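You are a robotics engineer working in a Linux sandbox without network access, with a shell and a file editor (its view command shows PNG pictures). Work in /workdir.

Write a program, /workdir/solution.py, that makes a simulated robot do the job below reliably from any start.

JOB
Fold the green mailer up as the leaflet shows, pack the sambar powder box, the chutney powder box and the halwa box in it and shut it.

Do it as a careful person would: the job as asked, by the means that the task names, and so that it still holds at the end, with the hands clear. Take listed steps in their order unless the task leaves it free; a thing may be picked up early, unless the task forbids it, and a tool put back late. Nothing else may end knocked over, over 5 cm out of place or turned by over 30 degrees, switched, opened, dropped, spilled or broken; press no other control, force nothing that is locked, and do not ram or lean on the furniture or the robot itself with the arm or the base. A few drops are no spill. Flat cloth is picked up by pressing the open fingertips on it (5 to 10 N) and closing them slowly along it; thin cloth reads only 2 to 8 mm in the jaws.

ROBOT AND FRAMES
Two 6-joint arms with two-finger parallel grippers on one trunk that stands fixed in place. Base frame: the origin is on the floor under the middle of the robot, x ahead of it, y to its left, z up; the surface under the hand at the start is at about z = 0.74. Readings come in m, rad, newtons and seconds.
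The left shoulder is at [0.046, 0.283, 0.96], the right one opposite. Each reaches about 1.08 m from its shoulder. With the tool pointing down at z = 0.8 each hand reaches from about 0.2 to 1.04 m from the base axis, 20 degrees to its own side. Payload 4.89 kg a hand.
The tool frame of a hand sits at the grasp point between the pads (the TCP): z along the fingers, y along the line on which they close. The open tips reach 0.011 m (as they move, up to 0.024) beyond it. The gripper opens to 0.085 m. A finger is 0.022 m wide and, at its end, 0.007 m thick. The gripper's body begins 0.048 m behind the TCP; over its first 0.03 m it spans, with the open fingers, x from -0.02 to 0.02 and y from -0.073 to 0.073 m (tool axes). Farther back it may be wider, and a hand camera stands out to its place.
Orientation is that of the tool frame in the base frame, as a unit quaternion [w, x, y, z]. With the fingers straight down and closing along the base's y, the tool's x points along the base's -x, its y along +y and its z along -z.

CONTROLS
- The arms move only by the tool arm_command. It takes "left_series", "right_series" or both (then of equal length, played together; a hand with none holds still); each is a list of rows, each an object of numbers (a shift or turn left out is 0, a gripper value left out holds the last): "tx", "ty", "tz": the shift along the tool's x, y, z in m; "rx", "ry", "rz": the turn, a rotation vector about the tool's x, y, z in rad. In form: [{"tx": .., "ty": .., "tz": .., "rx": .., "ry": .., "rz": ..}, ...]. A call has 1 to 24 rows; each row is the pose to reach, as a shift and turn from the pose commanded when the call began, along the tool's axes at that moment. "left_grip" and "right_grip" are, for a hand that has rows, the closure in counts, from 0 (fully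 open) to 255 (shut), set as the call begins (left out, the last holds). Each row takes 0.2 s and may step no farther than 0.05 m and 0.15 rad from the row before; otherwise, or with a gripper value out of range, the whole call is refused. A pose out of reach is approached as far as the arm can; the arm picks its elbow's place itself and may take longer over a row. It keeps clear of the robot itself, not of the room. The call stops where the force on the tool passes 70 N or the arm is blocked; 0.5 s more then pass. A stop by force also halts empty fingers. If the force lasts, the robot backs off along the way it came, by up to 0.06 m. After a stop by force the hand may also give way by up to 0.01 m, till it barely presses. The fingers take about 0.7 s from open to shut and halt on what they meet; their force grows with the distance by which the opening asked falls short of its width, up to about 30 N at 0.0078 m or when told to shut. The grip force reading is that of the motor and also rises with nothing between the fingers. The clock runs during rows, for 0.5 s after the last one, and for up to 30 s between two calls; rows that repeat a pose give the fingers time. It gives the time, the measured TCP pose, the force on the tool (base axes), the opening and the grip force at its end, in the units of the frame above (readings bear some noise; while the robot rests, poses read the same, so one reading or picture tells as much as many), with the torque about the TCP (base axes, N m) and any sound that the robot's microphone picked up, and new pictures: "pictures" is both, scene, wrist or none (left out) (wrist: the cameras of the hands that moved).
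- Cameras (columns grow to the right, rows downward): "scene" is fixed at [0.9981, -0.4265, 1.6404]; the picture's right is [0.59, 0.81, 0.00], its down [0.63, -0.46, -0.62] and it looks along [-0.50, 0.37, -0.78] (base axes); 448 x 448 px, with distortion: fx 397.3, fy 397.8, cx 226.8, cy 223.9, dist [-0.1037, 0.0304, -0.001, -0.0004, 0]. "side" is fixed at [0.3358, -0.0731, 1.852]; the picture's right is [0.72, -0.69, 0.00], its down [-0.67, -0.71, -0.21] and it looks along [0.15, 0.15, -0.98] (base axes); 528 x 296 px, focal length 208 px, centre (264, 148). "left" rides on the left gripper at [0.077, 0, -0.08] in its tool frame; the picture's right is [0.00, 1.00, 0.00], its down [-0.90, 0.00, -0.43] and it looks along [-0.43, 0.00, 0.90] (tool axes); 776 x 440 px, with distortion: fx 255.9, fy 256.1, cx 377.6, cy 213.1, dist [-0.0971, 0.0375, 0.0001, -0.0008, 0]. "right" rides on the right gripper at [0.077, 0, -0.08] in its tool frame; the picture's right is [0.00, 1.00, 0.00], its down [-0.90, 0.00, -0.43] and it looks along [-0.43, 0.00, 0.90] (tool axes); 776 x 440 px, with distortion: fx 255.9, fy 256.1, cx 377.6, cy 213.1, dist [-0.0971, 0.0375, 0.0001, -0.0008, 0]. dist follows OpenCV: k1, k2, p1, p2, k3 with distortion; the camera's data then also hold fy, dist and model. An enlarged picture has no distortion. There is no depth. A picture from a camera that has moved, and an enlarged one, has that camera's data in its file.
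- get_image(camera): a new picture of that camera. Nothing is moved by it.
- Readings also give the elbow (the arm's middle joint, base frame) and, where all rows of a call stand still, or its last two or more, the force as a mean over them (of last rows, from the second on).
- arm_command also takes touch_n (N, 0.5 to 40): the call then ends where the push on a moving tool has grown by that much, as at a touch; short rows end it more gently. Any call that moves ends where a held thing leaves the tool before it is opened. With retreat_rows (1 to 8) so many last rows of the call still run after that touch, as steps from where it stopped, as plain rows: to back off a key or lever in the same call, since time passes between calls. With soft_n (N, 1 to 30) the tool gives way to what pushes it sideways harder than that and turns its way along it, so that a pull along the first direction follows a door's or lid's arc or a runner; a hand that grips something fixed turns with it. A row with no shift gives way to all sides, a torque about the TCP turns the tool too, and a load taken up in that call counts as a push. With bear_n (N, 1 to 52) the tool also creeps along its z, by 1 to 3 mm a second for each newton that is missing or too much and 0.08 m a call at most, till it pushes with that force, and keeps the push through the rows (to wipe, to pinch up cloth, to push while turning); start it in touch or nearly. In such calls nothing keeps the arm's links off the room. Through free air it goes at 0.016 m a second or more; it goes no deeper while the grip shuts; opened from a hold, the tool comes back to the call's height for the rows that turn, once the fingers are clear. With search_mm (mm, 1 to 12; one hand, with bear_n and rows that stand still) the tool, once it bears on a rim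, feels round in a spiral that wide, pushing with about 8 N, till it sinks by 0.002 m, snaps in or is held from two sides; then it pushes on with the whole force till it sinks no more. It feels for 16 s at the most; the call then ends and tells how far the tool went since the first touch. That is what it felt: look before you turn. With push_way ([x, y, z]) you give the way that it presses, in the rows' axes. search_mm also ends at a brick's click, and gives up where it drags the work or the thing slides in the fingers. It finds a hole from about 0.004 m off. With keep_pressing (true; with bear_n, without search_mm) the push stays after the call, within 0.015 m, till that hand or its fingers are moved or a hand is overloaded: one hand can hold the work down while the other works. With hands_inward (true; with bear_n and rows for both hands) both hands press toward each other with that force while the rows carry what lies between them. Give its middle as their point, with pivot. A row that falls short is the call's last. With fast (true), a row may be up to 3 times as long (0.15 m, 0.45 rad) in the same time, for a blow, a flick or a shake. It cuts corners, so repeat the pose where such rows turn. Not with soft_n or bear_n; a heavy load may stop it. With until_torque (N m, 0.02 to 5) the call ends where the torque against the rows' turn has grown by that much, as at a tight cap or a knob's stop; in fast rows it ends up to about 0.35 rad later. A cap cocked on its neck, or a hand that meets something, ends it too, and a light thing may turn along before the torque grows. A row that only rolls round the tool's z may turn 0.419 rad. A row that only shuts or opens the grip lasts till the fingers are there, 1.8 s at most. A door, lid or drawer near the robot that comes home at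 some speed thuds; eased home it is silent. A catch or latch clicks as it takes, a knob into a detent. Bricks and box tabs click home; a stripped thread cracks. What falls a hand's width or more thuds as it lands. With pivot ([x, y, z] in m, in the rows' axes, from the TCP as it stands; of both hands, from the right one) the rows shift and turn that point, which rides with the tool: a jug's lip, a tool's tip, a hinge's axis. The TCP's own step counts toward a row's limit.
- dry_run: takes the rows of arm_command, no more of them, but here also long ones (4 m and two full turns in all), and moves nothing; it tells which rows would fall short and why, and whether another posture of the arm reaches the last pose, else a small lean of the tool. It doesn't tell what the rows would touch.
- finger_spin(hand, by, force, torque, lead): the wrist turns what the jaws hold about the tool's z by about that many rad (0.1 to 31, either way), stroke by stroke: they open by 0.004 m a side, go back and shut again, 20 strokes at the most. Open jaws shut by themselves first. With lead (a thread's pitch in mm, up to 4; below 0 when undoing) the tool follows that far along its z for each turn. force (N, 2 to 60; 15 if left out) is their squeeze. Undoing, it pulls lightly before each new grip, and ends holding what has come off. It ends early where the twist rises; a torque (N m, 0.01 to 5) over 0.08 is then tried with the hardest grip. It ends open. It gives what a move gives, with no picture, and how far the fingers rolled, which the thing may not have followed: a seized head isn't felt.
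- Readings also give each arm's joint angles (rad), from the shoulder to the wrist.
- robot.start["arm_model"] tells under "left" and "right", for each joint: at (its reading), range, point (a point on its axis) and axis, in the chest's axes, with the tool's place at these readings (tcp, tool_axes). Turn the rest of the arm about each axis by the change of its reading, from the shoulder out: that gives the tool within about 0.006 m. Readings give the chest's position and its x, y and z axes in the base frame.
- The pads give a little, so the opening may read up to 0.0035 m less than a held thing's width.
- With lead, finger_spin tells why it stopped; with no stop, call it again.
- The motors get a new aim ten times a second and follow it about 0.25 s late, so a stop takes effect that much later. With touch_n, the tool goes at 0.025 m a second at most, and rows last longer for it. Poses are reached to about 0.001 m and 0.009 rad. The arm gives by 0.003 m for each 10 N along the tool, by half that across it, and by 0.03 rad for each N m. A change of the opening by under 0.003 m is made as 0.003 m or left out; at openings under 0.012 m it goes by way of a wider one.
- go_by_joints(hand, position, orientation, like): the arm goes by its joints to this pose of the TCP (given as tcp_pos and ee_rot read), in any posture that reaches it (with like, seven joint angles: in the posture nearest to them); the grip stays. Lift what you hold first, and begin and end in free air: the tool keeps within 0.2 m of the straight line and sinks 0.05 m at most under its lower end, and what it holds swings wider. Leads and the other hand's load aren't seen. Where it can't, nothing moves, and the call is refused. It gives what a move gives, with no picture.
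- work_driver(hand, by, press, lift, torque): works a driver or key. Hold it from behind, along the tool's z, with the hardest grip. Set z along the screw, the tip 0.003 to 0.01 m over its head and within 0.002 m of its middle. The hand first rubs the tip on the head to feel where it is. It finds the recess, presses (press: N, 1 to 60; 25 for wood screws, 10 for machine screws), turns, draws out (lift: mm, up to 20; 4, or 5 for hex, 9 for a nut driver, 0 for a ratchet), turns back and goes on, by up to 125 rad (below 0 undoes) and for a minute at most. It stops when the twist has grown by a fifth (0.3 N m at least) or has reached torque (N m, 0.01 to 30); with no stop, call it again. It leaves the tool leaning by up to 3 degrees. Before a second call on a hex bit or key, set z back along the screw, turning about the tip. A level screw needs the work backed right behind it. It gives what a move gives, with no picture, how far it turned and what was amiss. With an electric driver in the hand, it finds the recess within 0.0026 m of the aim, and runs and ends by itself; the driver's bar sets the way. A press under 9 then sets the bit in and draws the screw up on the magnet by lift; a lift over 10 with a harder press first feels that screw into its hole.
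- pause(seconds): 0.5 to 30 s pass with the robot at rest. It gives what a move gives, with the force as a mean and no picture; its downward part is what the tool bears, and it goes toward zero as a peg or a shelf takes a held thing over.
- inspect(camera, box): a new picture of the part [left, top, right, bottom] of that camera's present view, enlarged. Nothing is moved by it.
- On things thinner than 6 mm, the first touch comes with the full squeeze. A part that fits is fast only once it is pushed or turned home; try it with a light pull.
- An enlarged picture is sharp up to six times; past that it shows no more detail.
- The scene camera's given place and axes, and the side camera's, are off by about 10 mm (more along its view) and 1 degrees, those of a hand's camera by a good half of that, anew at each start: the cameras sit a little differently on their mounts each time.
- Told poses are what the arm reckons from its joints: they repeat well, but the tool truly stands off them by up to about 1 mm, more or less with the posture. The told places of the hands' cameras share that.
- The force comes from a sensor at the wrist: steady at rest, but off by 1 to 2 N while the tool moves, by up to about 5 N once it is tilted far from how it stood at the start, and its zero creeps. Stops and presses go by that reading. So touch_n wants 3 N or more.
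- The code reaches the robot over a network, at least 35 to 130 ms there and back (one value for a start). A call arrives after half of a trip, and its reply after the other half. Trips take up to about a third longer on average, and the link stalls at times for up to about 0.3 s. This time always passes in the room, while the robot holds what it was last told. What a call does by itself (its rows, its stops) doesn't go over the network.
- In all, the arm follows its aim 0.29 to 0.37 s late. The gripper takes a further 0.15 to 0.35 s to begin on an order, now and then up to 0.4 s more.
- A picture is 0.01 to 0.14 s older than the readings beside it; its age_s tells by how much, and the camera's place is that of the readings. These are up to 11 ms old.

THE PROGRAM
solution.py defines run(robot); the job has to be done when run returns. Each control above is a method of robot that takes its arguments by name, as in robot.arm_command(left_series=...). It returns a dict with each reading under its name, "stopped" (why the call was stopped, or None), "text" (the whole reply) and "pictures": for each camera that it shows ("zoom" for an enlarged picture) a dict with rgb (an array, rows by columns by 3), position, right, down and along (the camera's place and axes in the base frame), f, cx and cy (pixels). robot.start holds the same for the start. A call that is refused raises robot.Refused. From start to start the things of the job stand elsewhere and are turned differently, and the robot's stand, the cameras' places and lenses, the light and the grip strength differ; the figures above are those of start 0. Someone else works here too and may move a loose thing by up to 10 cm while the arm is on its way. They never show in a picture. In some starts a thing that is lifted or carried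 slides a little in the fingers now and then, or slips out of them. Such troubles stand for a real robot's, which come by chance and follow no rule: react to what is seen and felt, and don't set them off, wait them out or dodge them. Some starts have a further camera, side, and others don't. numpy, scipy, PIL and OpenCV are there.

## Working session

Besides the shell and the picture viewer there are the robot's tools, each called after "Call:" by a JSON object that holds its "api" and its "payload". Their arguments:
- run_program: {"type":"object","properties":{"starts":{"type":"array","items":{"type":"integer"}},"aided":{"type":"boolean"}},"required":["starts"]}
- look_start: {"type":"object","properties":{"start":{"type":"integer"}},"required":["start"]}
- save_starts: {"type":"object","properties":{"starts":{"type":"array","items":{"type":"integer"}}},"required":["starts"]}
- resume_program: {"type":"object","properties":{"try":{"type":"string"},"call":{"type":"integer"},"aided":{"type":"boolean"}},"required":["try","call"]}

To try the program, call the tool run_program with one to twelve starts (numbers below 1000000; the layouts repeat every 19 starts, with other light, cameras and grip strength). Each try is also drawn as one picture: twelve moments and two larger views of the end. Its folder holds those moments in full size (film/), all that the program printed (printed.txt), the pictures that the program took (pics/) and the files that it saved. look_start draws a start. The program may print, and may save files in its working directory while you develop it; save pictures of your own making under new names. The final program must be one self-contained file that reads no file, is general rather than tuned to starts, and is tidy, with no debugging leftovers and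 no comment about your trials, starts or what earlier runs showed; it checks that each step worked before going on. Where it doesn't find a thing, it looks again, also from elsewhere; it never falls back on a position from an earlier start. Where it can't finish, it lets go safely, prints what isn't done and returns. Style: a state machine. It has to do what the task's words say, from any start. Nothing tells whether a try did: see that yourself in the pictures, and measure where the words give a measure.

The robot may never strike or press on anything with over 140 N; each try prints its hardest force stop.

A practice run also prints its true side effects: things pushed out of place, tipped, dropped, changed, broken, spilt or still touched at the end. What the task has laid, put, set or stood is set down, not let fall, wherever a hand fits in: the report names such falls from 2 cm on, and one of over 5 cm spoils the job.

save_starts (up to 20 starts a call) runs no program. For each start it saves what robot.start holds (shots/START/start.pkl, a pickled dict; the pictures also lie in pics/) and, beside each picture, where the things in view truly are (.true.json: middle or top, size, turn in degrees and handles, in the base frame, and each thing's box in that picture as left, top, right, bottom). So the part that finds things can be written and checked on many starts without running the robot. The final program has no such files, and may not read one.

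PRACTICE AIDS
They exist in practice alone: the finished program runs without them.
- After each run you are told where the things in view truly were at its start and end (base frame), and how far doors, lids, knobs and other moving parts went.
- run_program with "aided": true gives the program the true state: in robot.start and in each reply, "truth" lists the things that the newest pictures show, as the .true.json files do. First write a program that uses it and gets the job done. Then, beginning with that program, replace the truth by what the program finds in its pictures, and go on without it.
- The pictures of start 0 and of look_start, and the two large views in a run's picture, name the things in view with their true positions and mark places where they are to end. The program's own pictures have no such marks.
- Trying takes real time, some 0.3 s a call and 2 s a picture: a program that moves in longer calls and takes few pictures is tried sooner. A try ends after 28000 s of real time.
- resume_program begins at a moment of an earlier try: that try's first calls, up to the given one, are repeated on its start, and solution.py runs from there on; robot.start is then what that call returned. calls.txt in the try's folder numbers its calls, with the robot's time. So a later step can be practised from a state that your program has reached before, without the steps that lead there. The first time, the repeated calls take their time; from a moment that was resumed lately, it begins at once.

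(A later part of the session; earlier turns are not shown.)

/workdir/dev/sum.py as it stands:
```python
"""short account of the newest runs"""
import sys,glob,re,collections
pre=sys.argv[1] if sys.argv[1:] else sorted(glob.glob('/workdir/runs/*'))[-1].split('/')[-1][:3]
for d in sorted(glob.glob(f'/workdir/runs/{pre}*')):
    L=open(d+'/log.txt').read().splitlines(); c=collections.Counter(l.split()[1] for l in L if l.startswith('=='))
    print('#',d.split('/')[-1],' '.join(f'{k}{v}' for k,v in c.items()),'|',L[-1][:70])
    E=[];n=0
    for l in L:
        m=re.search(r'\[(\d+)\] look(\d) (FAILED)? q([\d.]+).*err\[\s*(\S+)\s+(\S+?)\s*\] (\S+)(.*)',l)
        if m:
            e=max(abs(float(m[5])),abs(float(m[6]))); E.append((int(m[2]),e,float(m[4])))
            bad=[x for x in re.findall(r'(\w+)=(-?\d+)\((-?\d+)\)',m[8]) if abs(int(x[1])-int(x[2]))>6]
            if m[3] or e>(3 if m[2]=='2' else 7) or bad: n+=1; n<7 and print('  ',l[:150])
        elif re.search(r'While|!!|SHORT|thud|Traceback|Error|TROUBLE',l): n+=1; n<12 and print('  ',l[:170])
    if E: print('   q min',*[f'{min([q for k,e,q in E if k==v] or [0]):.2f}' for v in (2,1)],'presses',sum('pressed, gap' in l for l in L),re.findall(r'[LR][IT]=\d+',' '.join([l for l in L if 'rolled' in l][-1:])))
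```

Call:
{"api": "run_program", "payload": {"starts": [28,29,30,33,34,35,36], "aided": true}}

```text
start 28: the program ran to its end; ended at 859 s after 481 calls; force stops 0; side effects: none; picture: runs/052_start28/film.png
truly, at the start (base frame, m): green mailer middle [0.572, 0.027, 0.741], turned -99.0 degrees; sambar powder box middle [0.634, 0.425, 0.75], turned 13.0 degrees; green mailer inside top [0.576, 0.027, 0.743], turned -99.0 degrees; chutney powder box middle [0.406, 0.319, 0.75], turned -33.0 degrees; halwa box middle [0.499, -0.309, 0.75], turned -58.0 degrees; green mailer right back ear middle [0.641, -0.117, 0.741], turned to 0.0 degrees (shut 90.0, open 0.0); green mailer right lid wing middle [0.734, -0.121, 0.741], turned to 0.0 degrees (shut 90.0, open 0.0); green mailer right inner wall middle [0.539, -0.179, 0.741], turned to 0.0 degrees (shut 90.0, open 0.0); green mailer right wall top middle [0.545, -0.145, 0.741], turned to 0.0 degrees (shut 90.0, open 0.0); green mailer right outer wall middle [0.55, -0.111, 0.741], turned to -0.0 degrees (shut 90.0, open 0.0); green mailer back wall middle [0.663, 0.013, 0.741], turned to -0.0 degrees (shut 90.0, open 0.0); green mailer lid middle [0.752, -0.002, 0.741], turned to -0.0 degrees (shut 90.0, open 0.0); green mailer right front ear middle [0.462, -0.089, 0.741], turned to -0.0 degrees (shut 90.0, open 0.0); green mailer left inner wall middle [0.605, 0.234, 0.741], turned to 0.0 degrees (shut 90.0, open 0.0); green mailer left wall top middle [0.6, 0.2, 0.741], turned to 0.0 degrees (shut 90.0, open 0.0); green mailer tuck flap middle [0.838, -0.015, 0.741], turned to -0.0 degrees (shut 90.0, open 0.0)
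truly, at the end (base frame, m): green mailer middle [0.452, -0.001, 0.741], turned -92.0 degrees; sambar powder box middle [0.461, 0.057, 0.753], turned -7.0 degrees; green mailer inside top [0.456, -0.001, 0.743], turned -92.0 degrees; chutney powder box middle [0.459, -0.058, 0.753], turned 4.0 degrees; halwa box middle [0.457, -0.001, 0.753], turned -3.0 degrees; green mailer right wall top middle [0.448, -0.106, 0.804], turned to 92.7 degrees (shut 90.0, open 0.0); green mailer left wall top middle [0.455, 0.104, 0.804], turned to 93.0 degrees (shut 90.0, open 0.0); green mailer left front ear middle [0.421, 0.105, 0.772], turned to 89.5 degrees (shut 90.0, open 0.0); green mailer right outer wall middle [0.448, -0.11, 0.773], turned to 89.6 degrees (shut 90.0, open 0.0); green mailer left outer wall middle [0.455, 0.107, 0.773], turned to 89.6 degrees (shut 90.0, open 0.0); green mailer right front ear middle [0.414, -0.105, 0.772], turned to 89.5 degrees (shut 90.0, open 0.0); green mailer left lid wing middle [0.455, 0.094, 0.779], turned to 94.9 degrees (shut 90.0, open 0.0); green mailer right lid wing middle [0.449, -0.096, 0.779], turned to 96.0 degrees (shut 90.0, open 0.0); green mailer right inner wall middle [0.448, -0.103, 0.773], turned to 86.7 degrees (shut 90.0, open 0.0); green mailer left inner wall middle [0.455, 0.1, 0.773], turned to 86.3 degrees (shut 90.0, open 0.0); green mailer right back ear middle [0.481, -0.107, 0.771], turned to 89.5 degrees (shut 90.0, open 0.0)
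truly, parts that move: green mailer right back ear turns from 90 (shut) to 0 (open) degrees: 0 at the start, -11.7 to 148.1 on the way, 89.5 at the end; green mailer right lid wing turns from 90 (shut) to 0 (open) degrees: 0 at the start, 0 to 163.4 on the way, 96 at the end; green mailer right inner wall turns from 90 (shut) to 0 (open) degrees: 0 at the start, 0 to 111.4 on the way, 86.7 at the end; green mailer right wall top turns from 90 (shut) to 0 (open) degrees: 0 at the start, -0.2 to 94.6 on the way, 92.7 at the end; green mailer right outer wall turns from 90 (shut) to 0 (open) degrees: -0 at the start, -0 to 90.3 on the way, 89.6 at the end; green mailer back wall turns from 90 (shut) to 0 (open) degrees: -0 at the start, -0.1 to 148.2 on the way, 91.2 at the end; green mailer lid turns from 90 (shut) to 0 (open) degrees: -0 at the start, -0 to 90.7 on the way, 90.7 at the end; green mailer right front ear turns from 90 (shut) to 0 (open) degrees: -0 at the start, -23.5 to 151 on the way, 89.5 at the end

start 29: the program ran to its end; ended at 825 s after 454 calls; force stops 0; side effects: none; picture: runs/052_start29/film.png
truly, at the start (base frame, m): green mailer middle [0.492, 0.144, 0.741], turned -88.0 degrees; sambar powder box middle [0.459, 0.501, 0.75], turned -159.0 degrees; green mailer inside top [0.496, 0.145, 0.743], turned -88.0 degrees; chutney powder box middle [0.816, 0.436, 0.75], turned -60.0 degrees; halwa box middle [0.51, -0.128, 0.75], turned -172.0 degrees; green mailer right inner wall middle [0.5, -0.065, 0.741], turned to 0.0 degrees (shut 90.0, open 0.0); green mailer right wall top middle [0.499, -0.03, 0.741], turned to 0.0 degrees (shut 90.0, open 0.0); green mailer right back ear middle [0.588, 0.016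, 0.741], turned to 0.0 degrees (shut 90.0, open 0.0); green mailer right outer wall middle [0.497, 0.005, 0.741], turned to -0.0 degrees (shut 90.0, open 0.0); green mailer right lid wing middle [0.68, 0.031, 0.741], turned to 0.0 degrees (shut 90.0, open 0.0); green mailer right front ear middle [0.406, 0.009, 0.741], turned to -0.0 degrees (shut 90.0, open 0.0); green mailer left inner wall middle [0.484, 0.353, 0.741], turned to 0.0 degrees (shut 90.0, open 0.0); green mailer back wall middle [0.584, 0.148, 0.741], turned to -0.0 degrees (shut 90.0, open 0.0); green mailer left wall top middle [0.485, 0.319, 0.741], turned to 0.0 degrees (shut 90.0, open 0.0); green mailer left back ear middle [0.577, 0.28, 0.741], turned to 0.0 degrees (shut 90.0, open 0.0); green mailer lid middle [0.674, 0.152, 0.741], turned to -0.0 degrees (shut 90.0, open 0.0)
truly, at the end (base frame, m): green mailer middle [0.457, -0.001, 0.741], turned -90.0 degrees; sambar powder box middle [0.461, 0.06, 0.753], turned 178.0 degrees; chutney powder box middle [0.464, -0.057, 0.753], turned 0.0 degrees; halwa box middle [0.458, 0.0, 0.753], turned 180.0 degrees; green mailer right wall top middle [0.457, -0.106, 0.804], turned to 93.2 degrees (shut 90.0, open 0.0); green mailer left wall top middle [0.458, 0.104, 0.804], turned to 93.4 degrees (shut 90.0, open 0.0); green mailer right outer wall middle [0.457, -0.109, 0.773], turned to 89.6 degrees (shut 90.0, open 0.0); green mailer left outer wall middle [0.458, 0.108, 0.773], turned to 89.6 degrees (shut 90.0, open 0.0); green mailer left front ear middle [0.424, 0.104, 0.772], turned to 89.5 degrees (shut 90.0, open 0.0); green mailer right lid wing middle [0.457, -0.095, 0.779], turned to 96.7 degrees (shut 90.0, open 0.0); green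 mailer left lid wing middle [0.459, 0.094, 0.779], turned to 95.1 degrees (shut 90.0, open 0.0); green mailer right inner wall middle [0.457, -0.102, 0.773], turned to 86.1 degrees (shut 90.0, open 0.0); green mailer left inner wall middle [0.458, 0.1, 0.773], turned to 85.9 degrees (shut 90.0, open 0.0); green mailer left back ear middle [0.491, 0.104, 0.771], turned to 89.5 degrees (shut 90.0, open 0.0); green mailer lid middle [0.458, -0.001, 0.802], turned to 91.3 degrees (shut 90.0, open 0.0); green mailer front wall middle [0.397, -0.001, 0.773], turned to 89.4 degrees (shut 90.0, open 0.0)
truly, parts that move: green mailer right inner wall turns from 90 (shut) to 0 (open) degrees: 0 at the start, 0 to 110.2 on the way, 86.1 at the end; green mailer right wall top turns from 90 (shut) to 0 (open) degrees: 0 at the start, -0.1 to 94.7 on the way, 93.2 at the end; green mailer right back ear turns from 90 (shut) to 0 (open) degrees: 0 at the start, -12.4 to 147.1 on the way, 89.5 at the end; green mailer right outer wall turns from 90 (shut) to 0 (open) degrees: -0 at the start, -0 to 90.4 on the way, 89.6 at the end; green mailer right lid wing turns from 90 (shut) to 0 (open) degrees: 0 at the start, 0 to 164.3 on the way, 96.7 at the end; green mailer right front ear turns from 90 (shut) to 0 (open) degrees: -0 at the start, -22.8 to 155 on the way, 89.5 at the end; green mailer left inner wall turns from 90 (shut) to 0 (open) degrees: 0 at the start, 0 to 109.1 on the way, 85.9 at the end; green mailer back wall turns from 90 (shut) to 0 (open) degrees: -0 at the start, -0.1 to 148.6 on the way, 90.9 at the end

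start 30: the program ran to its end; ended at 862 s after 467 calls; force stops 0; side effects: none; picture: runs/052_start30/film.png
truly, at the start (base frame, m): green mailer middle [0.469, -0.035, 0.741], turned -119.0 degrees; sambar powder box middle [0.523, 0.263, 0.75], turned -150.0 degrees; green mailer inside top [0.473, -0.037, 0.743], turned -119.0 degrees; chutney powder box middle [0.542, 0.384, 0.75], turned -135.0 degrees; halwa box middle [0.469, -0.32, 0.75], turned 118.0 degrees; green mailer right lid wing middle [0.57, -0.23, 0.741], turned to 0.0 degrees (shut 90.0, open 0.0); green mailer tuck flap middle [0.704, -0.167, 0.741], turned to -0.0 degrees (shut 90.0, open 0.0); green mailer lid middle [0.628, -0.125, 0.741], turned to -0.0 degrees (shut 90.0, open 0.0); green mailer right back ear middle [0.484, -0.195, 0.741], turned to 0.0 degrees (shut 90.0, open 0.0); green mailer back wall middle [0.549, -0.08, 0.741], turned to -0.0 degrees (shut 90.0, open 0.0); green mailer left lid wing middle [0.688, -0.02, 0.741], turned to 0.0 degrees (shut 90.0, open 0.0); green mailer left inner wall middle [0.571, 0.147, 0.741], turned to 0.0 degrees (shut 90.0, open 0.0); green mailer right outer wall middle [0.401, -0.157, 0.741], turned to -0.0 degrees (shut 90.0, open 0.0); green mailer right wall top middle [0.384, -0.188, 0.741], turned to 0.0 degrees (shut 90.0, open 0.0); green mailer left wall top middle [0.555, 0.117, 0.741], turned to 0.0 degrees (shut 90.0, open 0.0); green mailer right inner wall middle [0.367, -0.218, 0.741], turned to 0.0 degrees (shut 90.0, open 0.0)
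truly, at the end (base frame, m): green mailer middle [0.453, 0.003, 0.741], turned -89.0 degrees; green mailer inside top [0.457, 0.003, 0.743], turned -89.0 degrees; chutney powder box middle [0.462, -0.053, 0.753], turned -171.0 degrees; halwa box middle [0.454, 0.003, 0.753], turned 2.0 degrees; green mailer left wall top middle [0.451, 0.108, 0.804], turned to 93.4 degrees (shut 90.0, open 0.0); green mailer right wall top middle [0.454, -0.102, 0.804], turned to 92.7 degrees (shut 90.0, open 0.0); green mailer left outer wall middle [0.451, 0.112, 0.773], turned to 89.6 degrees (shut 90.0, open 0.0); green mailer right outer wall middle [0.454, -0.105, 0.773], turned to 89.6 degrees (shut 90.0, open 0.0); green mailer right front ear middle [0.42, -0.102, 0.772], turned to 89.5 degrees (shut 90.0, open 0.0); green mailer left front ear middle [0.417, 0.108, 0.772], turned to 89.5 degrees (shut 90.0, open 0.0); green mailer right lid wing middle [0.454, -0.092, 0.779], turned to 94.8 degrees (shut 90.0, open 0.0); green mailer left lid wing middle [0.452, 0.097, 0.779], turned to 96.9 degrees (shut 90.0, open 0.0); green mailer left inner wall middle [0.451, 0.105, 0.773], turned to 86.0 degrees (shut 90.0, open 0.0); green mailer right inner wall middle [0.454, -0.098, 0.773], turned to 86.6 degrees (shut 90.0, open 0.0); green mailer left back ear middle [0.484, 0.109, 0.771], turned to 89.5 degrees (shut 90.0, open 0.0); green mailer right back ear middle [0.487, -0.101, 0.771], turned to 89.5 degrees (shut 90.0, open 0.0)
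truly, parts that move: green mailer right lid wing turns from 90 (shut) to 0 (open) degrees: 0 at the start, 0 to 161.3 on the way, 94.8 at the end; green mailer tuck flap turns from 90 (shut) to 0 (open) degrees: -0 at the start, -0 to 110.2 on the way, 88.4 at the end; green mailer lid turns from 90 (shut) to 0 (open) degrees: -0 at the start, -0 to 91.2 on the way, 91.2 at the end; green mailer right back ear turns from 90 (shut) to 0 (open) degrees: 0 at the start, -11.8 to 149.6 on the way, 89.5 at the end; green mailer back wall turns from 90 (shut) to 0 (open) degrees: -0 at the start, -0.1 to 148.2 on the way, 91 at the end; green mailer left lid wing turns from 90 (shut) to 0 (open) degrees: 0 at the start, 0 to 164.8 on the way, 96.9 at the end; green mailer left inner wall turns from 90 (shut) to 0 (open) degrees: 0 at the start, 0 to 99.1 on the way, 86 at the end; green mailer right outer wall turns from 90 (shut) to 0 (open) degrees: -0 at the start, -0 to 90.4 on the way, 89.6 at the end

start 33: the program ran to its end; ended at 743 s after 433 calls; force stops 0; side effects: none; picture: runs/052_start33/film.png
truly, at the start (base frame, m): green mailer middle [0.414, -0.079, 0.741], turned -83.0 degrees; sambar powder box middle [0.382, 0.271, 0.75], turned 118.0 degrees; green mailer inside top [0.418, -0.079, 0.743], turned -83.0 degrees; chutney powder box middle [0.63, 0.188, 0.75], turned 42.0 degrees; halwa box middle [0.382, -0.38, 0.75], turned -105.0 degrees; green mailer left lid wing middle [0.582, 0.063, 0.741], turned to 0.0 degrees (shut 90.0, open 0.0); green mailer left back ear middle [0.488, 0.063, 0.741], turned to 0.0 degrees (shut 90.0, open 0.0); green mailer left inner wall middle [0.389, 0.129, 0.741], turned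 to 0.0 degrees (shut 90.0, open 0.0); green mailer left wall top middle [0.393, 0.095, 0.741], turned to 0.0 degrees (shut 90.0, open 0.0); green mailer left outer wall middle [0.397, 0.06, 0.741], turned to -0.0 degrees (shut 90.0, open 0.0); green mailer right lid wing middle [0.611, -0.176, 0.741], turned to 0.0 degrees (shut 90.0, open 0.0); green mailer lid middle [0.596, -0.057, 0.741], turned to -0.0 degrees (shut 90.0, open 0.0); green mailer right back ear middle [0.521, -0.199, 0.741], turned to 0.0 degrees (shut 90.0, open 0.0); green mailer back wall middle [0.506, -0.068, 0.741], turned to -0.0 degrees (shut 90.0, open 0.0); green mailer tuck flap middle [0.682, -0.046, 0.741], turned to -0.0 degrees (shut 90.0, open 0.0); green mailer right inner wall middle [0.44, -0.287, 0.741], turned to 0.0 degrees (shut 90.0, open 0.0)
truly, at the end (base frame, m): green mailer middle [0.454, 0.001, 0.741], turned -90.0 degrees; sambar powder box middle [0.458, 0.061, 0.753], turned 174.0 degrees; green mailer inside top [0.458, 0.001, 0.743], turned -90.0 degrees; chutney powder box middle [0.453, -0.055, 0.753], turned 4.0 degrees; halwa box middle [0.457, 0.003, 0.753], turned 180.0 degrees; green mailer left wall top middle [0.454, 0.106, 0.804], turned to 94.1 degrees (shut 90.0, open 0.0); green mailer right wall top middle [0.453, -0.104, 0.804], turned to 92.9 degrees (shut 90.0, open 0.0); green mailer left outer wall middle [0.454, 0.11, 0.773], turned to 89.6 degrees (shut 90.0, open 0.0); green mailer left front ear middle [0.421, 0.107, 0.772], turned to 89.5 degrees (shut 90.0, open 0.0); green mailer right outer wall middle [0.453, -0.107, 0.773], turned to 89.6 degrees (shut 90.0, open 0.0); green mailer right front ear middle [0.419, -0.104, 0.772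], turned to 89.5 degrees (shut 90.0, open 0.0); green mailer left lid wing middle [0.455, 0.096, 0.779], turned to 95.5 degrees (shut 90.0, open 0.0); green mailer left inner wall middle [0.454, 0.103, 0.773], turned to 85.3 degrees (shut 90.0, open 0.0); green mailer right lid wing middle [0.454, -0.094, 0.779], turned to 95.5 degrees (shut 90.0, open 0.0); green mailer right inner wall middle [0.453, -0.1, 0.773], turned to 86.5 degrees (shut 90.0, open 0.0); green mailer left back ear middle [0.487, 0.106, 0.771], turned to 89.5 degrees (shut 90.0, open 0.0)
truly, parts that move: green mailer left lid wing turns from 90 (shut) to 0 (open) degrees: 0 at the start, 0 to 164.7 on the way, 95.5 at the end; green mailer left back ear turns from 90 (shut) to 0 (open) degrees: 0 at the start, -29.1 to 151.8 on the way, 89.5 at the end; green mailer left inner wall turns from 90 (shut) to 0 (open) degrees: 0 at the start, 0 to 100.6 on the way, 85.3 at the end; green mailer left wall top turns from 90 (shut) to 0 (open) degrees: 0 at the start, -0.3 to 99.4 on the way, 94.1 at the end; green mailer left outer wall turns from 90 (shut) to 0 (open) degrees: -0 at the start, -0.1 to 90.3 on the way, 89.6 at the end; green mailer right lid wing turns from 90 (shut) to 0 (open) degrees: 0 at the start, 0 to 163.6 on the way, 95.5 at the end; green mailer lid turns from 90 (shut) to 0 (open) degrees: -0 at the start, -0 to 91.4 on the way, 91.4 at the end; green mailer right back ear turns from 90 (shut) to 0 (open) degrees: 0 at the start, -12.3 to 148.4 on the way, 89.5 at the end

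start 34: the program ran to its end; ended at 894 s after 513 calls; force stops 0; side effects: none; picture: runs/052_start34/film.png
truly, at the start (base frame, m): green mailer middle [0.486, 0.089, 0.741], turned -71.0 degrees; sambar powder box middle [0.585, 0.365, 0.75], turned 172.0 degrees; green mailer inside top [0.49, 0.09, 0.743], turned -71.0 degrees; chutney powder box middle [0.383, 0.418, 0.75], turned 94.0 degrees; halwa box middle [0.582, -0.239, 0.75], turned -10.0 degrees; green mailer right wall top middle [0.544, -0.076, 0.741], turned to 0.0 degrees (shut 90.0, open 0.0); green mailer right outer wall middle [0.533, -0.043, 0.741], turned to -0.0 degrees (shut 90.0, open 0.0); green mailer right inner wall middle [0.556, -0.108, 0.741], turned to 0.0 degrees (shut 90.0, open 0.0); green mailer right back ear middle [0.616, -0.005, 0.741], turned to 0.0 degrees (shut 90.0, open 0.0); green mailer right front ear middle [0.445, -0.066, 0.741], turned to -0.0 degrees (shut 90.0, open 0.0); green mailer left inner wall middle [0.417, 0.286, 0.741], turned to 0.0 degrees (shut 90.0, open 0.0); green mailer left back ear middle [0.528, 0.243, 0.741], turned to 0.0 degrees (shut 90.0, open 0.0); green mailer left wall top middle [0.428, 0.254, 0.741], turned to 0.0 degrees (shut 90.0, open 0.0); green mailer left lid wing middle [0.619, 0.263, 0.741], turned to 0.0 degrees (shut 90.0, open 0.0); green mailer right lid wing middle [0.699, 0.036, 0.741], turned to 0.0 degrees (shut 90.0, open 0.0); green mailer left outer wall middle [0.44, 0.221, 0.741], turned to -0.0 degrees (shut 90.0, open 0.0)
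truly, at the end (base frame, m): green mailer middle [0.465, 0.0, 0.741], turned -91.0 degrees; sambar powder box middle [0.469, 0.059, 0.753], turned 178.0 degrees; green mailer inside top [0.469, 0.0, 0.743], turned -91.0 degrees; chutney powder box middle [0.473, -0.054, 0.753], turned -174.0 degrees; halwa box middle [0.582, -0.41, 0.75], turned 0.0 degrees; green mailer lid middle [0.52, 0.0, 0.863], turned to 6.7 degrees (shut 90.0, open 0.0); green mailer front wall middle [0.405, 0.001, 0.773], turned to 89.7 degrees (shut 90.0, open 0.0); green mailer tuck flap middle [0.5, 0.0, 0.946], turned to 23.6 degrees (shut 90.0, open 0.0); green mailer left wall top middle [0.467, 0.106, 0.804], turned to 93.8 degrees (shut 90.0, open 0.0); green mailer right wall top middle [0.464, -0.105, 0.804], turned to 93.3 degrees (shut 90.0, open 0.0); green mailer back wall middle [0.526, 0.0, 0.773], turned to 89.4 degrees (shut 90.0, open 0.0); green mailer left front ear middle [0.433, 0.106, 0.772], turned to 89.5 degrees (shut 90.0, open 0.0); green mailer left inner wall middle [0.467, 0.102, 0.773], turned to 85.5 degrees (shut 90.0, open 0.0); green mailer right front ear middle [0.43, -0.104, 0.772], turned to 89.5 degrees (shut 90.0, open 0.0); green mailer right inner wall middle [0.464, -0.101, 0.773], turned to 86.0 degrees (shut 90.0, open 0.0); green mailer left outer wall middle [0.467, 0.109, 0.773], turned to 89.6 degrees (shut 90.0, open 0.0)
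truly, parts that move: green mailer right wall top turns from 90 (shut) to 0 (open) degrees: 0 at the start, -0.1 to 94.7 on the way, 93.3 at the end; green mailer right outer wall turns from 90 (shut) to 0 (open) degrees: -0 at the start, -0 to 90.3 on the way, 89.6 at the end; green mailer right inner wall turns from 90 (shut) to 0 (open) degrees: 0 at the start, 0 to 103 on the way, 86 at the end; green mailer right back ear turns from 90 (shut) to 0 (open) degrees: 0 at the start, -12 to 151.7 on the way, 89.5 at the end; green mailer right front ear turns from 90 (shut) to 0 (open) degrees: -0 at the start, -19.2 to 153.7 on the way, 89.5 at the end; green mailer left inner wall turns from 90 (shut) to 0 (open) degrees: 0 at the start, 0 to 108.9 on the way, 85.5 at the end; green mailer left back ear turns from 90 (shut) to 0 (open) degrees: 0 at the start, -28.3 to 153.3 on the way, 89.5 at the end; green mailer left wall top turns from 90 (shut) to 0 (open) degrees: 0 at the start, -0.3 to 99.5 on the way, 93.8 at the end

start 35: the program ran to its end; ended at 808 s after 452 calls; force stops 0; side effects: none; picture: runs/052_start35/film.png
truly, at the start (base frame, m): green mailer middle [0.53, -0.145, 0.741], turned -121.0 degrees; sambar powder box middle [0.437, 0.364, 0.75], turned -3.0 degrees; green mailer inside top [0.534, -0.147, 0.743], turned -121.0 degrees; chutney powder box middle [0.763, 0.124, 0.75], turned -99.0 degrees; halwa box middle [0.561, -0.398, 0.75], turned 87.0 degrees; green mailer right lid wing middle [0.624, -0.343, 0.741], turned to 0.0 degrees (shut 90.0, open 0.0); green mailer tuck flap middle [0.76, -0.285, 0.741], turned to -0.0 degrees (shut 90.0, open 0.0); green mailer lid middle [0.686, -0.24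, 0.741], turned to -0.0 degrees (shut 90.0, open 0.0); green mailer right back ear middle [0.539, -0.305, 0.741], turned to 0.0 degrees (shut 90.0, open 0.0); green mailer back wall middle [0.609, -0.193, 0.741], turned to -0.0 degrees (shut 90.0, open 0.0); leaflet middle [0.929, -0.165, 0.873], turned -97.0 degrees; green mailer left inner wall middle [0.639, 0.034, 0.741], turned to 0.0 degrees (shut 90.0, open 0.0); green mailer left lid wing middle [0.749, -0.138, 0.741], turned to 0.0 degrees (shut 90.0, open 0.0); green mailer right outer wall middle [0.457, -0.264, 0.741], turned to 0.0 degrees (shut 90.0, open 0.0); green mailer left wall top middle [0.621, 0.004, 0.741], turned to 0.0 degrees (shut 90.0, open 0.0); green mailer right wall top middle [0.439, -0.294, 0.741], turned to 0.0 degrees (shut 90.0, open 0.0)
truly, at the end (base frame, m): green mailer middle [0.46, 0.0, 0.741], turned -90.0 degrees; sambar powder box middle [0.469, 0.056, 0.753], turned -6.0 degrees; green mailer inside top [0.464, 0.0, 0.743], turned -90.0 degrees; chutney powder box middle [0.471, -0.056, 0.753], turned 8.0 degrees; halwa box middle [0.465, -0.001, 0.753], turned 1.0 degrees; green mailer left wall top middle [0.46, 0.105, 0.804], turned to 93.4 degrees (shut 90.0, open 0.0); green mailer right wall top middle [0.461, -0.105, 0.804], turned to 92.7 degrees (shut 90.0, open 0.0); green mailer left outer wall middle [0.46, 0.108, 0.773], turned to 89.6 degrees (shut 90.0, open 0.0); green mailer right outer wall middle [0.461, -0.109, 0.773], turned to 89.6 degrees (shut 90.0, open 0.0); green mailer right front ear middle [0.427, -0.105, 0.772], turned to 89.5 degrees (shut 90.0, open 0.0); green mailer left front ear middle [0.426, 0.105, 0.772], turned to 89.5 degrees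 (shut 90.0, open 0.0); green mailer right lid wing middle [0.461, -0.095, 0.779], turned to 94.7 degrees (shut 90.0, open 0.0); green mailer left lid wing middle [0.46, 0.094, 0.779], turned to 96.4 degrees (shut 90.0, open 0.0); green mailer left inner wall middle [0.46, 0.101, 0.773], turned to 85.9 degrees (shut 90.0, open 0.0); green mailer right inner wall middle [0.461, -0.102, 0.773], turned to 86.7 degrees (shut 90.0, open 0.0); green mailer left back ear middle [0.493, 0.105, 0.771], turned to 89.5 degrees (shut 90.0, open 0.0)
truly, parts that move: green mailer right lid wing turns from 90 (shut) to 0 (open) degrees: 0 at the start, 0 to 161 on the way, 94.7 at the end; green mailer tuck flap turns from 90 (shut) to 0 (open) degrees: -0 at the start, -0 to 110.1 on the way, 88.2 at the end; green mailer lid turns from 90 (shut) to 0 (open) degrees: -0 at the start, -2.1 to 91.4 on the way, 91.4 at the end; green mailer right back ear turns from 90 (shut) to 0 (open) degrees: 0 at the start, -13.1 to 146.6 on the way, 89.5 at the end; green mailer back wall turns from 90 (shut) to 0 (open) degrees: -0 at the start, -0.1 to 149 on the way, 90.8 at the end; green mailer left inner wall turns from 90 (shut) to 0 (open) degrees: 0 at the start, 0 to 109.8 on the way, 85.9 at the end; green mailer left lid wing turns from 90 (shut) to 0 (open) degrees: 0 at the start, 0 to 164.3 on the way, 96.4 at the end; green mailer right outer wall turns from 90 (shut) to 0 (open) degrees: 0 at the start, 0 to 90.3 on the way, 89.6 at the end

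start 36: the program ran to its end; ended at 803 s after 438 calls; force stops 0; side effects: none; picture: runs/052_start36/film.png
truly, at the start (base frame, m): green mailer middle [0.593, -0.047, 0.741], turned 123.0 degrees; sambar powder box middle [0.659, 0.188, 0.75], turned -135.0 degrees; green mailer inside top [0.59, -0.049, 0.743], turned 123.0 degrees; chutney powder box middle [0.606, 0.363, 0.75], turned -152.0 degrees; halwa box middle [0.372, -0.308, 0.75], turned 4.0 degrees; green mailer right front ear middle [0.596, 0.113, 0.741], turned to -0.0 degrees (shut 90.0, open 0.0); green mailer right inner wall middle [0.478, 0.127, 0.741], turned to 0.0 degrees (shut 90.0, open 0.0); green mailer right wall top middle [0.497, 0.099, 0.741], turned to 0.0 degrees (shut 90.0, open 0.0); green mailer right outer wall middle [0.516, 0.07, 0.741], turned to -0.0 degrees (shut 90.0, open 0.0); green mailer left lid wing middle [0.507, -0.249, 0.741], turned to 0.0 degrees (shut 90.0, open 0.0); green mailer left back ear middle [0.591, -0.207, 0.741], turned to 0.0 degrees (shut 90.0, open 0.0); green mailer lid middle [0.441, -0.148, 0.741], turned to -0.0 degrees (shut 90.0, open 0.0); green mailer back wall middle [0.517, -0.098, 0.741], turned to -0.0 degrees (shut 90.0, open 0.0); green mailer front wall middle [0.67, 0.004, 0.741], turned to 0.0 degrees (shut 90.0, open 0.0); green mailer left outer wall middle [0.671, -0.164, 0.741], turned to -0.0 degrees (shut 90.0, open 0.0); green mailer tuck flap middle [0.369, -0.196, 0.741], turned to -0.0 degrees (shut 90.0, open 0.0)
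truly, at the end (base frame, m): green mailer middle [0.463, -0.001, 0.741], turned -91.0 degrees; sambar powder box middle [0.469, 0.058, 0.753], turned 175.0 degrees; green mailer inside top [0.467, -0.001, 0.743], turned -91.0 degrees; chutney powder box middle [0.465, -0.058, 0.753], turned -176.0 degrees; halwa box middle [0.469, -0.001, 0.753], turned -1.0 degrees; green mailer right wall top middle [0.462, -0.106, 0.804], turned to 92.5 degrees (shut 90.0, open 0.0); green mailer left wall top middle [0.465, 0.104, 0.804], turned to 94.1 degrees (shut 90.0, open 0.0); green mailer right outer wall middle [0.462, -0.11, 0.773], turned to 89.6 degrees (shut 90.0, open 0.0); green mailer left outer wall middle [0.465, 0.107, 0.773], turned to 89.6 degrees (shut 90.0, open 0.0); green mailer left front ear middle [0.431, 0.105, 0.772], turned to 89.5 degrees (shut 90.0, open 0.0); green mailer right front ear middle [0.428, -0.106, 0.772], turned to 89.5 degrees (shut 90.0, open 0.0); green mailer right lid wing middle [0.462, -0.096, 0.779], turned to 94.5 degrees (shut 90.0, open 0.0); green mailer left lid wing middle [0.465, 0.094, 0.779], turned to 95.4 degrees (shut 90.0, open 0.0); green mailer right inner wall middle [0.462, -0.102, 0.773], turned to 86.8 degrees (shut 90.0, open 0.0); green mailer left inner wall middle [0.465, 0.1, 0.773], turned to 85.2 degrees (shut 90.0, open 0.0); green mailer right back ear middle [0.495, -0.107, 0.771], turned to 89.5 degrees (shut 90.0, open 0.0)
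truly, parts that move: green mailer right front ear turns from 90 (shut) to 0 (open) degrees: -0 at the start, -25.4 to 151.1 on the way, 89.5 at the end; green mailer right inner wall turns from 90 (shut) to 0 (open) degrees: 0 at the start, 0 to 102.3 on the way, 86.8 at the end; green mailer right wall top turns from 90 (shut) to 0 (open) degrees: 0 at the start, -0.4 to 94.4 on the way, 92.5 at the end; green mailer right outer wall turns from 90 (shut) to 0 (open) degrees: -0 at the start, -0 to 90.4 on the way, 89.6 at the end; green mailer left lid wing turns from 90 (shut) to 0 (open) degrees: 0 at the start, 0 to 162.1 on the way, 95.4 at the end; green mailer left back ear turns from 90 (shut) to 0 (open) degrees: 0 at the start, -27.8 to 151.4 on the way, 89.5 at the end; green mailer lid turns from 90 (shut) to 0 (open) degrees: -0 at the start, -0 to 91.2 on the way, 91.2 at the end; green mailer back wall turns from 90 (shut) to 0 (open) degrees: -0 at the start, -0.1 to 148.1 on the way, 91 at the end
```

```bash
cd /workdir && python dev/sum.py
```

```text
# 052_start28 survey1 clear3 align3 front2 back4 ears3 sides3 pack10 wings3 shut5 | The mailer is folded, packed and shut.
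   [184] look2  q0.84 0.468 0.000 -91 err[0.  0.6] 0.1 front=76(85) LFE=92 RFE=90 tuck=24 back=78? lid=7 LBE=89 RBE=88
   q min 0.70 0.78 presses 4 ['LI=86', 'LT=94', 'RI=86', 'RT=93']
# 052_start29 survey1 clear2 align3 front2 back4 ears3 sides3 pack10 wings3 shut4 | The mailer is folded, packed and shut.
   [86] look2  q0.86 0.469 0.000 -90 err[3.1 1.8] 0.3 front=85 LFE=-11(-9) RFE=-9
   [129] look1  q0.78 0.463 -0.001 -91 err[0.1 4.2] -0.3 front=90 LFE=-4(-9) RFE=-8 tuck=44(24) back=83 lid=5 LBE=-14(-12) RBE=-14?
   [143] look2  q0.80 0.465 0.001 -91 err[1.5 2.4] 0.3 front=77(85) LFE=-11(-9) RFE=89(91) tuck=25 back=78? lid=3 LBE=-14(-12) RBE=85
   [163] look2  q0.79 0.462 0.001 -91 err[1.8 1.9] 0.1 front=77(85) LFE=89 RFE=89(91) tuck=25 back=79? lid=3 LBE=91 RBE=85
   While packing the boxes: the sambar box is no longer held
   [446] look2  q0.68 0.454 0.000 -91 err[1.  3.8] 0.8 tuck=93? lid=80? RW=98 LW=96
   q min 0.65 0.67 presses 2 ['LI=86', 'LT=94', 'RI=86', 'RT=94']
# 052_start30 survey1 clear3 align3 front2 back4 ears3 sides3 pack8 wings3 shut5 | The mailer is folded, packed and shut.
   [165] look2  q0.81 0.469 0.002 -90 err[0.2 1.2] -0.1 front=78(85) LFE=-10 RFE=92 tuck=24 back=79? lid=6 LBE=-14(-12) RBE=88
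   [185] look2  q0.83 0.467 0.002 -90 err[0.  1.1] 0.0 front=77(85) LFE=89 RFE=91 tuck=25 back=78? lid=6 LBE=91 RBE=88
   While packing the boxes: the sambar box is no longer held
   While packing the boxes: the halwa box is no longer held
   q min 0.61 0.67 presses 2 ['LI=85', 'LT=94', 'RI=86', 'RT=94']
# 052_start33 survey1 clear3 align3 front2 back4 ears3 sides3 pack7 wings3 shut4 | The mailer is folded, packed and shut.
   [164] look2  q0.87 0.470 0.001 -90 err[1.6 1.1] 0.1 front=78(85) LFE=-9 RFE=89(91) tuck=25(23) back=78? lid=5 LBE=-14(-12) RBE=86
   [184] look2  q0.86 0.468 0.001 -90 err[1.5 1.2] 0.1 front=77(85) LFE=88 RFE=89(91) tuck=25 back=77? lid=5 LBE=89 RBE=86
   While packing the boxes: the halwa box is no longer held
   q min 0.71 0.82 presses 2 ['LI=85', 'LT=94', 'RI=86', 'RT=93']
# 052_start34 survey1 clear3 align3 front2 back4 ears3 sides3 pack18 | Not done: packing the boxes, folding the lid's wings, shutting the lid
   [97] look2  q0.82 0.516 0.008 -90 err[1.2 2.1] 0.2 front=94(84) LFE=-8 RFE=-7
   [144] look2  q0.70 0.470 0.000 -91 err[1.2 1.3] 0.1 front=86(81) LFE=22(-7) RFE=19(-7) tuck=24 back=87? lid=8 LBE=-12 RBE=-12
   [150] look1  q0.84 0.468 0.000 -91 err[0.8 2.7] 0.1 front=90 LFE=22(-7) RFE=19(-7) tuck=24 back=84 lid=8 LBE=-13 RBE=-14?
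   [164] look2  q0.90 0.468 0.000 -91 err[1.3 2.3] 0.1 front=77(84) LFE=22(-7) RFE=90 tuck=24 back=78? lid=8 LBE=-14(-12) RBE=88
   [170] look1  q0.84 0.465 0.000 -91 err[1.3 2.4] 0.2 front=90 LFE=22(-7) RFE=90 tuck=24? back=77(78) lid=8(6) LBE=-14? RBE=89
   [184] look2  q0.91 0.466 0.001 -91 err[0.8 2. ] 0.2 front=77(84) LFE=88 RFE=90 tuck=24 back=78? lid=8 LBE=90 RBE=89
   q min 0.70 0.84 presses 2 ['LI=86', 'LT=94', 'RI=86', 'RT=93']
# 052_start35 survey1 clear3 align4 front2 back4 ears3 sides3 pack8 wings3 shut4 | The mailer is folded, packed and shut.
   [198] look2  q0.90 0.465 0.002 -90 err[-0.4  1.6] -0.2 front=77(85) LFE=91 RFE=94(91) tuck=25 back=78? lid=3 LBE=90 RBE=88(86)
   [444] look2  q0.74 0.457 -0.001 -90 err[-1.1  3.4] -0.1 tuck=98? lid=75? RW=97(95) LW=98(96)
   q min 0.64 0.89 presses 2 ['LI=86', 'LT=94', 'RI=86', 'RT=93']
# 052_start36 survey1 clear4 align5 front2 back4 ears3 sides3 pack5 wings3 shut4 | The mailer is folded, packed and shut.
   [225] look2  q0.88 0.470 -0.000 -90 err[0.4 0.4] -0.0 front=77(86) LFE=92(89) RFE=89 tuck=25 back=77? lid=7 LBE=90 RBE=88
   q min 0.61 0.86 presses 2 ['LI=85', 'LT=94', 'RI=86', 'RT=93']
```

```bash
cd /workdir && for s in 34 28; do echo "# $s"; sed -n '/== pack/,/== wings/p' runs/052_start$s/log.txt | grep -v "seen\|look2\|gripped" | cut -d'|' -f1,2 | cut -c1-190 | head -48; done
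```

```text
# 34
== pack at call 247, 466 s
    sambar [-406.7  112.2   10. ] 1 t0 chutney [-415.5  -85.9   10. ] -85 t0 halwa [409.2 126.3  10. ] 1 t0
[261] down [-38.1   3.9  12.6] | L[-0.7  0.4 -0.1] R[ 0.9 -0.8  0.5] 
== pack at call 268, 492 s
[272] tray [('sambar', array([-42.1,   4.1]), 0)] set() | L[-0.5  0.7 -3. ] R[-0.2 -0.9  1.2] 
    sambar [-38.    4.8  13. ] -0 t0 chutney [-415.4  -86.7   10. ] -85 t0 halwa [409.  126.4  10. ] 1 t0
[286] down [37.5  7.4 13. ] | L[0.4 0.8 0. ] R[ 0.4 -1.   1.4] 
== pack at call 293, 527 s
[297] tray [('sambar', array([-41.5,   3.7]), 0), ('chutney', array([33.3,  4.1]), 0)] set() | L[-1.4  1.3 -3. ] R[-0.3 -1.3  1. ] 
    sambar [-38.1   4.5  13. ] -0 t0 chutney [37.8  8.7 13. ] -0 t0 halwa [408.9 125.9  10. ] 1 t0
== pack at call 307, 551 s
[311] tray [('sambar', array([-57.5,   3.5]), 0), ('chutney', array([49.9,  7. ]), 6)] set() | L[-1.5  1.3 -1.9] R[ 0.  -1.5  1.5] 
    sambar [-54.4   4.   13. ] -0 t0 chutney [54.5 10.8 13. ] 6 t0 halwa [409.6 125.7  10. ] 1 t0
== pack at call 321, 573 s
[325] tray [('sambar', array([-59.7,   4.2]), 0), ('chutney', array([49.9,  7. ]), 6)] set() | L[-1.5  1.1 -2.6] R[ 0.  -1.6  0.8] 
    sambar [-56.4   5.2  13. ] -1 t0 chutney [54.5 11.  13. ] 6 t0 halwa [409.6 125.8  10. ] 1 t0
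== pack at call 335, 597 s
[339] tray [('sambar', array([-60.5,   3.8]), 0), ('chutney', array([49.9,  6.6]), 6)] set() | L[-0.8  0.4 -2.5] R[-0.2 -1.2  1.6] 
    sambar [-57.6   4.9  13. ] -1 t0 chutney [54.3 10.7 13. ] 6 t0 halwa [409.6 125.4  10. ] 1 t0
== pack at call 349, 620 s
[353] tray [('sambar', array([-60.5,   4.2]), -2), ('chutney', array([49.9,  6.6]), 7)] set() | L[-1.9  1.5 -2.7] R[ 0.4 -1.3  1.9] 
    sambar [-57.5   5.   13. ] -1 t0 chutney [54.5 10.8 13. ] 6 t0 halwa [409.7 125.4  10. ] 1 t0
== pack at call 363, 643 s
[367] tray [('sambar', array([-60.5,   4.2]), -1), ('chutney', array([50.3,  7. ]), 6)] set() | L[-1.5  1.4 -2.2] R[ 0.4 -1.6  1.6] 
    sambar [-57.5   5.   13. ] -1 t0 chutney [55.4 10.8 13. ] 7 t0 halwa [409.6 125.5  10. ] 1 t0
== pack at call 377, 666 s
[381] tray [('sambar', array([-60.5,   3.8]), -1), ('chutney', array([50.3,  6.4]), 6)] set() | L[-1.2  1.6 -2.1] R[ 0.1 -1.1  1.3] 
    sambar [-57.6   5.2  13. ] -1 t0 chutney [55.3 10.9 13. ] 7 t0 halwa [409.6 125.3  10. ] 1 t0
== pack at call 391, 690 s
[395] tray [('sambar', array([-60.5,   4.2]), 0), ('chutney', array([50.5,  7. ]), 7)] set() | L[-1.7  1.2 -1.3] R[ 0.4 -0.9  1.5] 
    sambar [-57.5   5.2  13. ] -1 t0 chutney [55.4 11.  13. ] 7 t0 halwa [409.6 125.7  10. ] 1 t0
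== pack at call 405, 713 s
[409] tray [('sambar', array([-60.1,   3.8]), 0), ('chutney', array([50.5,  7. ]), 6)] set() | L[-1.1  1.5 -2.1] R[ 0.5 -0.9  2. ] 
    sambar [-57.6   5.1  13. ] -1 t0 chutney [55.4 10.8 13. ] 7 t0 halwa [409.6 125.3  10. ] 1 t0
== pack at call 419, 736 s
[423] tray [('sambar', array([-60.1,   4.4]), 0), ('chutney', array([50.9,  7. ]), 6)] set() | L[-1.3  0.8 -1.8] R[ 0.1 -1.8  1.3] 
    sambar [-57.5   5.2  13. ] -1 t0 chutney [55.4 10.9 13. ] 7 t0 halwa [409.7 125.4  10. ] 1 t0
== pack at call 433, 759 s
[437] tray [('sambar', array([-60.1,   3.8]), 0), ('chutney', array([50.5,  7. ]), 7)] set() | L[-1.5  1.4 -2.7] R[-0.1 -1.1  1.9] 
    sambar [-57.5   5.2  13. ] -1 t0 chutney [55.4 11.  13. ] 7 t0 halwa [409.6 125.8  10. ] 1 t0
== pack at call 447, 782 s
[451] tray [('sambar', array([-60.7,   4.4]), -1), ('chutney', array([50.3,  6.6]), 6)] set() | L[-1.9  0.3 -1.8] R[ 0.8 -1.1  1.3] 
    sambar [-57.8   5.1  13. ] -1 t0 chutney [55.2 10.9 13. ] 7 t0 halwa [409.4 125.4  10. ] 1 t0
== pack at call 461, 806 s
[465] tray [('sambar', array([-60.1,   4.2]), -1), ('chutney', array([50.5,  7. ]), 6)] set() | L[-1.1  0.5 -2.2] R[ 0.4 -0.6  2.3] 
    sambar [-57.4   5.2  13. ] -1 t0 chutney [55.5 11.  13. ] 7 t0 halwa [409.7 125.6  10. ] 1 t0
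== pack at call 475, 829 s
[479] tray [('sambar', array([-60.7,   4.2]), -1), ('chutney', array([50.5,  6.6]), 6)] set() | L[-1.2  1.  -1.9] R[-0.4 -1.1  1.9] 
# 28
== pack at call 252, 457 s
    sambar [-428.6  158.8   10. ] 14 t0 chutney [-404.8  -32.8   10. ] 1 t0 halwa [409.8  43.3  10. ] 1 t0
[266] down [-38.4   4.   12.8] | L[-0.3 -0.2  0.5] R[ 0.3  0.  -0.3] 
== pack at call 273, 484 s
[277] tray [('sambar', array([-39.7,   6.6]), 0)] set() | L[-1.8 -1.   0.9] R[-0.2 -0.  -0.7] 
    sambar [-38.5   6.3  13. ] 0 t0 chutney [-404.8  -33.    10. ] 1 t0 halwa [409.8  43.2  10. ] 1 t0
[291] down [37.8  5.5 13.1] | L[-0.1 -0.7  2.8] R[ 0.1  0.4 -0.6] 
== pack at call 298, 516 s
[302] tray [('chutney', array([37.3,  7.4]), 0), ('sambar', array([-39.1,   6.2]), 0)] set() | L[-1.8 -0.6  0.9] R[-0.1 -0.1 -0.6] 
    sambar [-38.4   6.2  13. ] 0 t0 chutney [38.6  7.7 13. ] 0 t0 halwa [410.   42.7  10. ] 1 t0
== pack at call 312, 540 s
[316] tray [('chutney', array([51.9,  6. ]), 6), ('sambar', array([-57.2,   8.3]), -5)] set() | L[-2.  -0.7  1. ] R[-0.   0.5 -0.2] 
    sambar [-56.6   7.9  13. ] -5 t0 chutney [54.4  9.  13. ] 5 t0 halwa [409.9  42.7  10. ] 1 t0
== pack at call 326, 563 s
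[330] tray [('chutney', array([51.9,  6. ]), 6), ('sambar', array([-56.8,   8.3]), -5)] set() | L[-1.8 -0.7  1.5] R[0.4 0.7 0. ] 
    sambar [-56.4   7.9  13. ] -5 t0 chutney [54.6  9.1 13. ] 5 t0 halwa [410.  43.  10.] 1 t0
== pack at call 340, 586 s
[344] tray [('chutney', array([51.9,  6.4]), 6), ('sambar', array([-57.2,   8.3]), -5)] set() | L[-1.8 -0.7  0.9] R[-0.1  0.6 -0.2] 
    sambar [-56.4   7.8  13. ] -5 t0 chutney [54.6  8.9 13. ] 5 t0 halwa [410.   42.8  10. ] 1 t0
== pack at call 354, 609 s
[358] tray [('chutney', array([51.9,  6. ]), 6), ('sambar', array([-57.6,   7.9]), -6)] set() | L[-2.2 -1.1  1.3] R[-0.6  0.3  0.1] 
    sambar [-56.5   7.9  13. ] -5 t0 chutney [54.5  9.  13. ] 5 t0 halwa [409.9  42.9  10. ] 1 t0
== pack at call 368, 632 s
[372] tray [('chutney', array([51.9,  6. ]), 6), ('sambar', array([-57.5,   7.9]), -6)] set() | L[-2.1 -1.6  0.7] R[-0.1  0.4 -0.7] 
    sambar [-56.4   7.9  13. ] -5 t0 chutney [54.6  9.  13. ] 5 t0 halwa [410.   42.7  10. ] 1 t0
== pack at call 382, 656 s
[386] tray [('chutney', array([53.4,  9.5]), 6), ('sambar', array([-57.6,   8.3]), -6)] set() | L[-2.1 -1.1  1.1] R[-0.4  0.2 -0.3] 
    sambar [-56.5   7.9  13. ] -5 t0 chutney [54.5  9.1 13. ] 5 t0 halwa [409.9  43.   10. ] 1 t0
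[400] down [ 0.4  4.4 25.4] | L[-1.9 -1.4  1.1] R[ 0.1  0.8 -0.9] 
== pack at call 407, 690 s
[411] tray [('halwa', array([-1.5,  5.6]), 0), ('chutney', array([51.9,  6. ]), 6), ('sambar', array([-57.6,   8.3]), -6)] set() | L[-2.4 -1.2  1.5] R[-0.4  0.3 -1.1] 
    sambar [-56.4   8.   13. ] -5 t0 chutney [55.6  9.1 13. ] 6 t0 halwa [-0.3  5.1 13. ] -1 t0
== wings at call 411, 699 s
```

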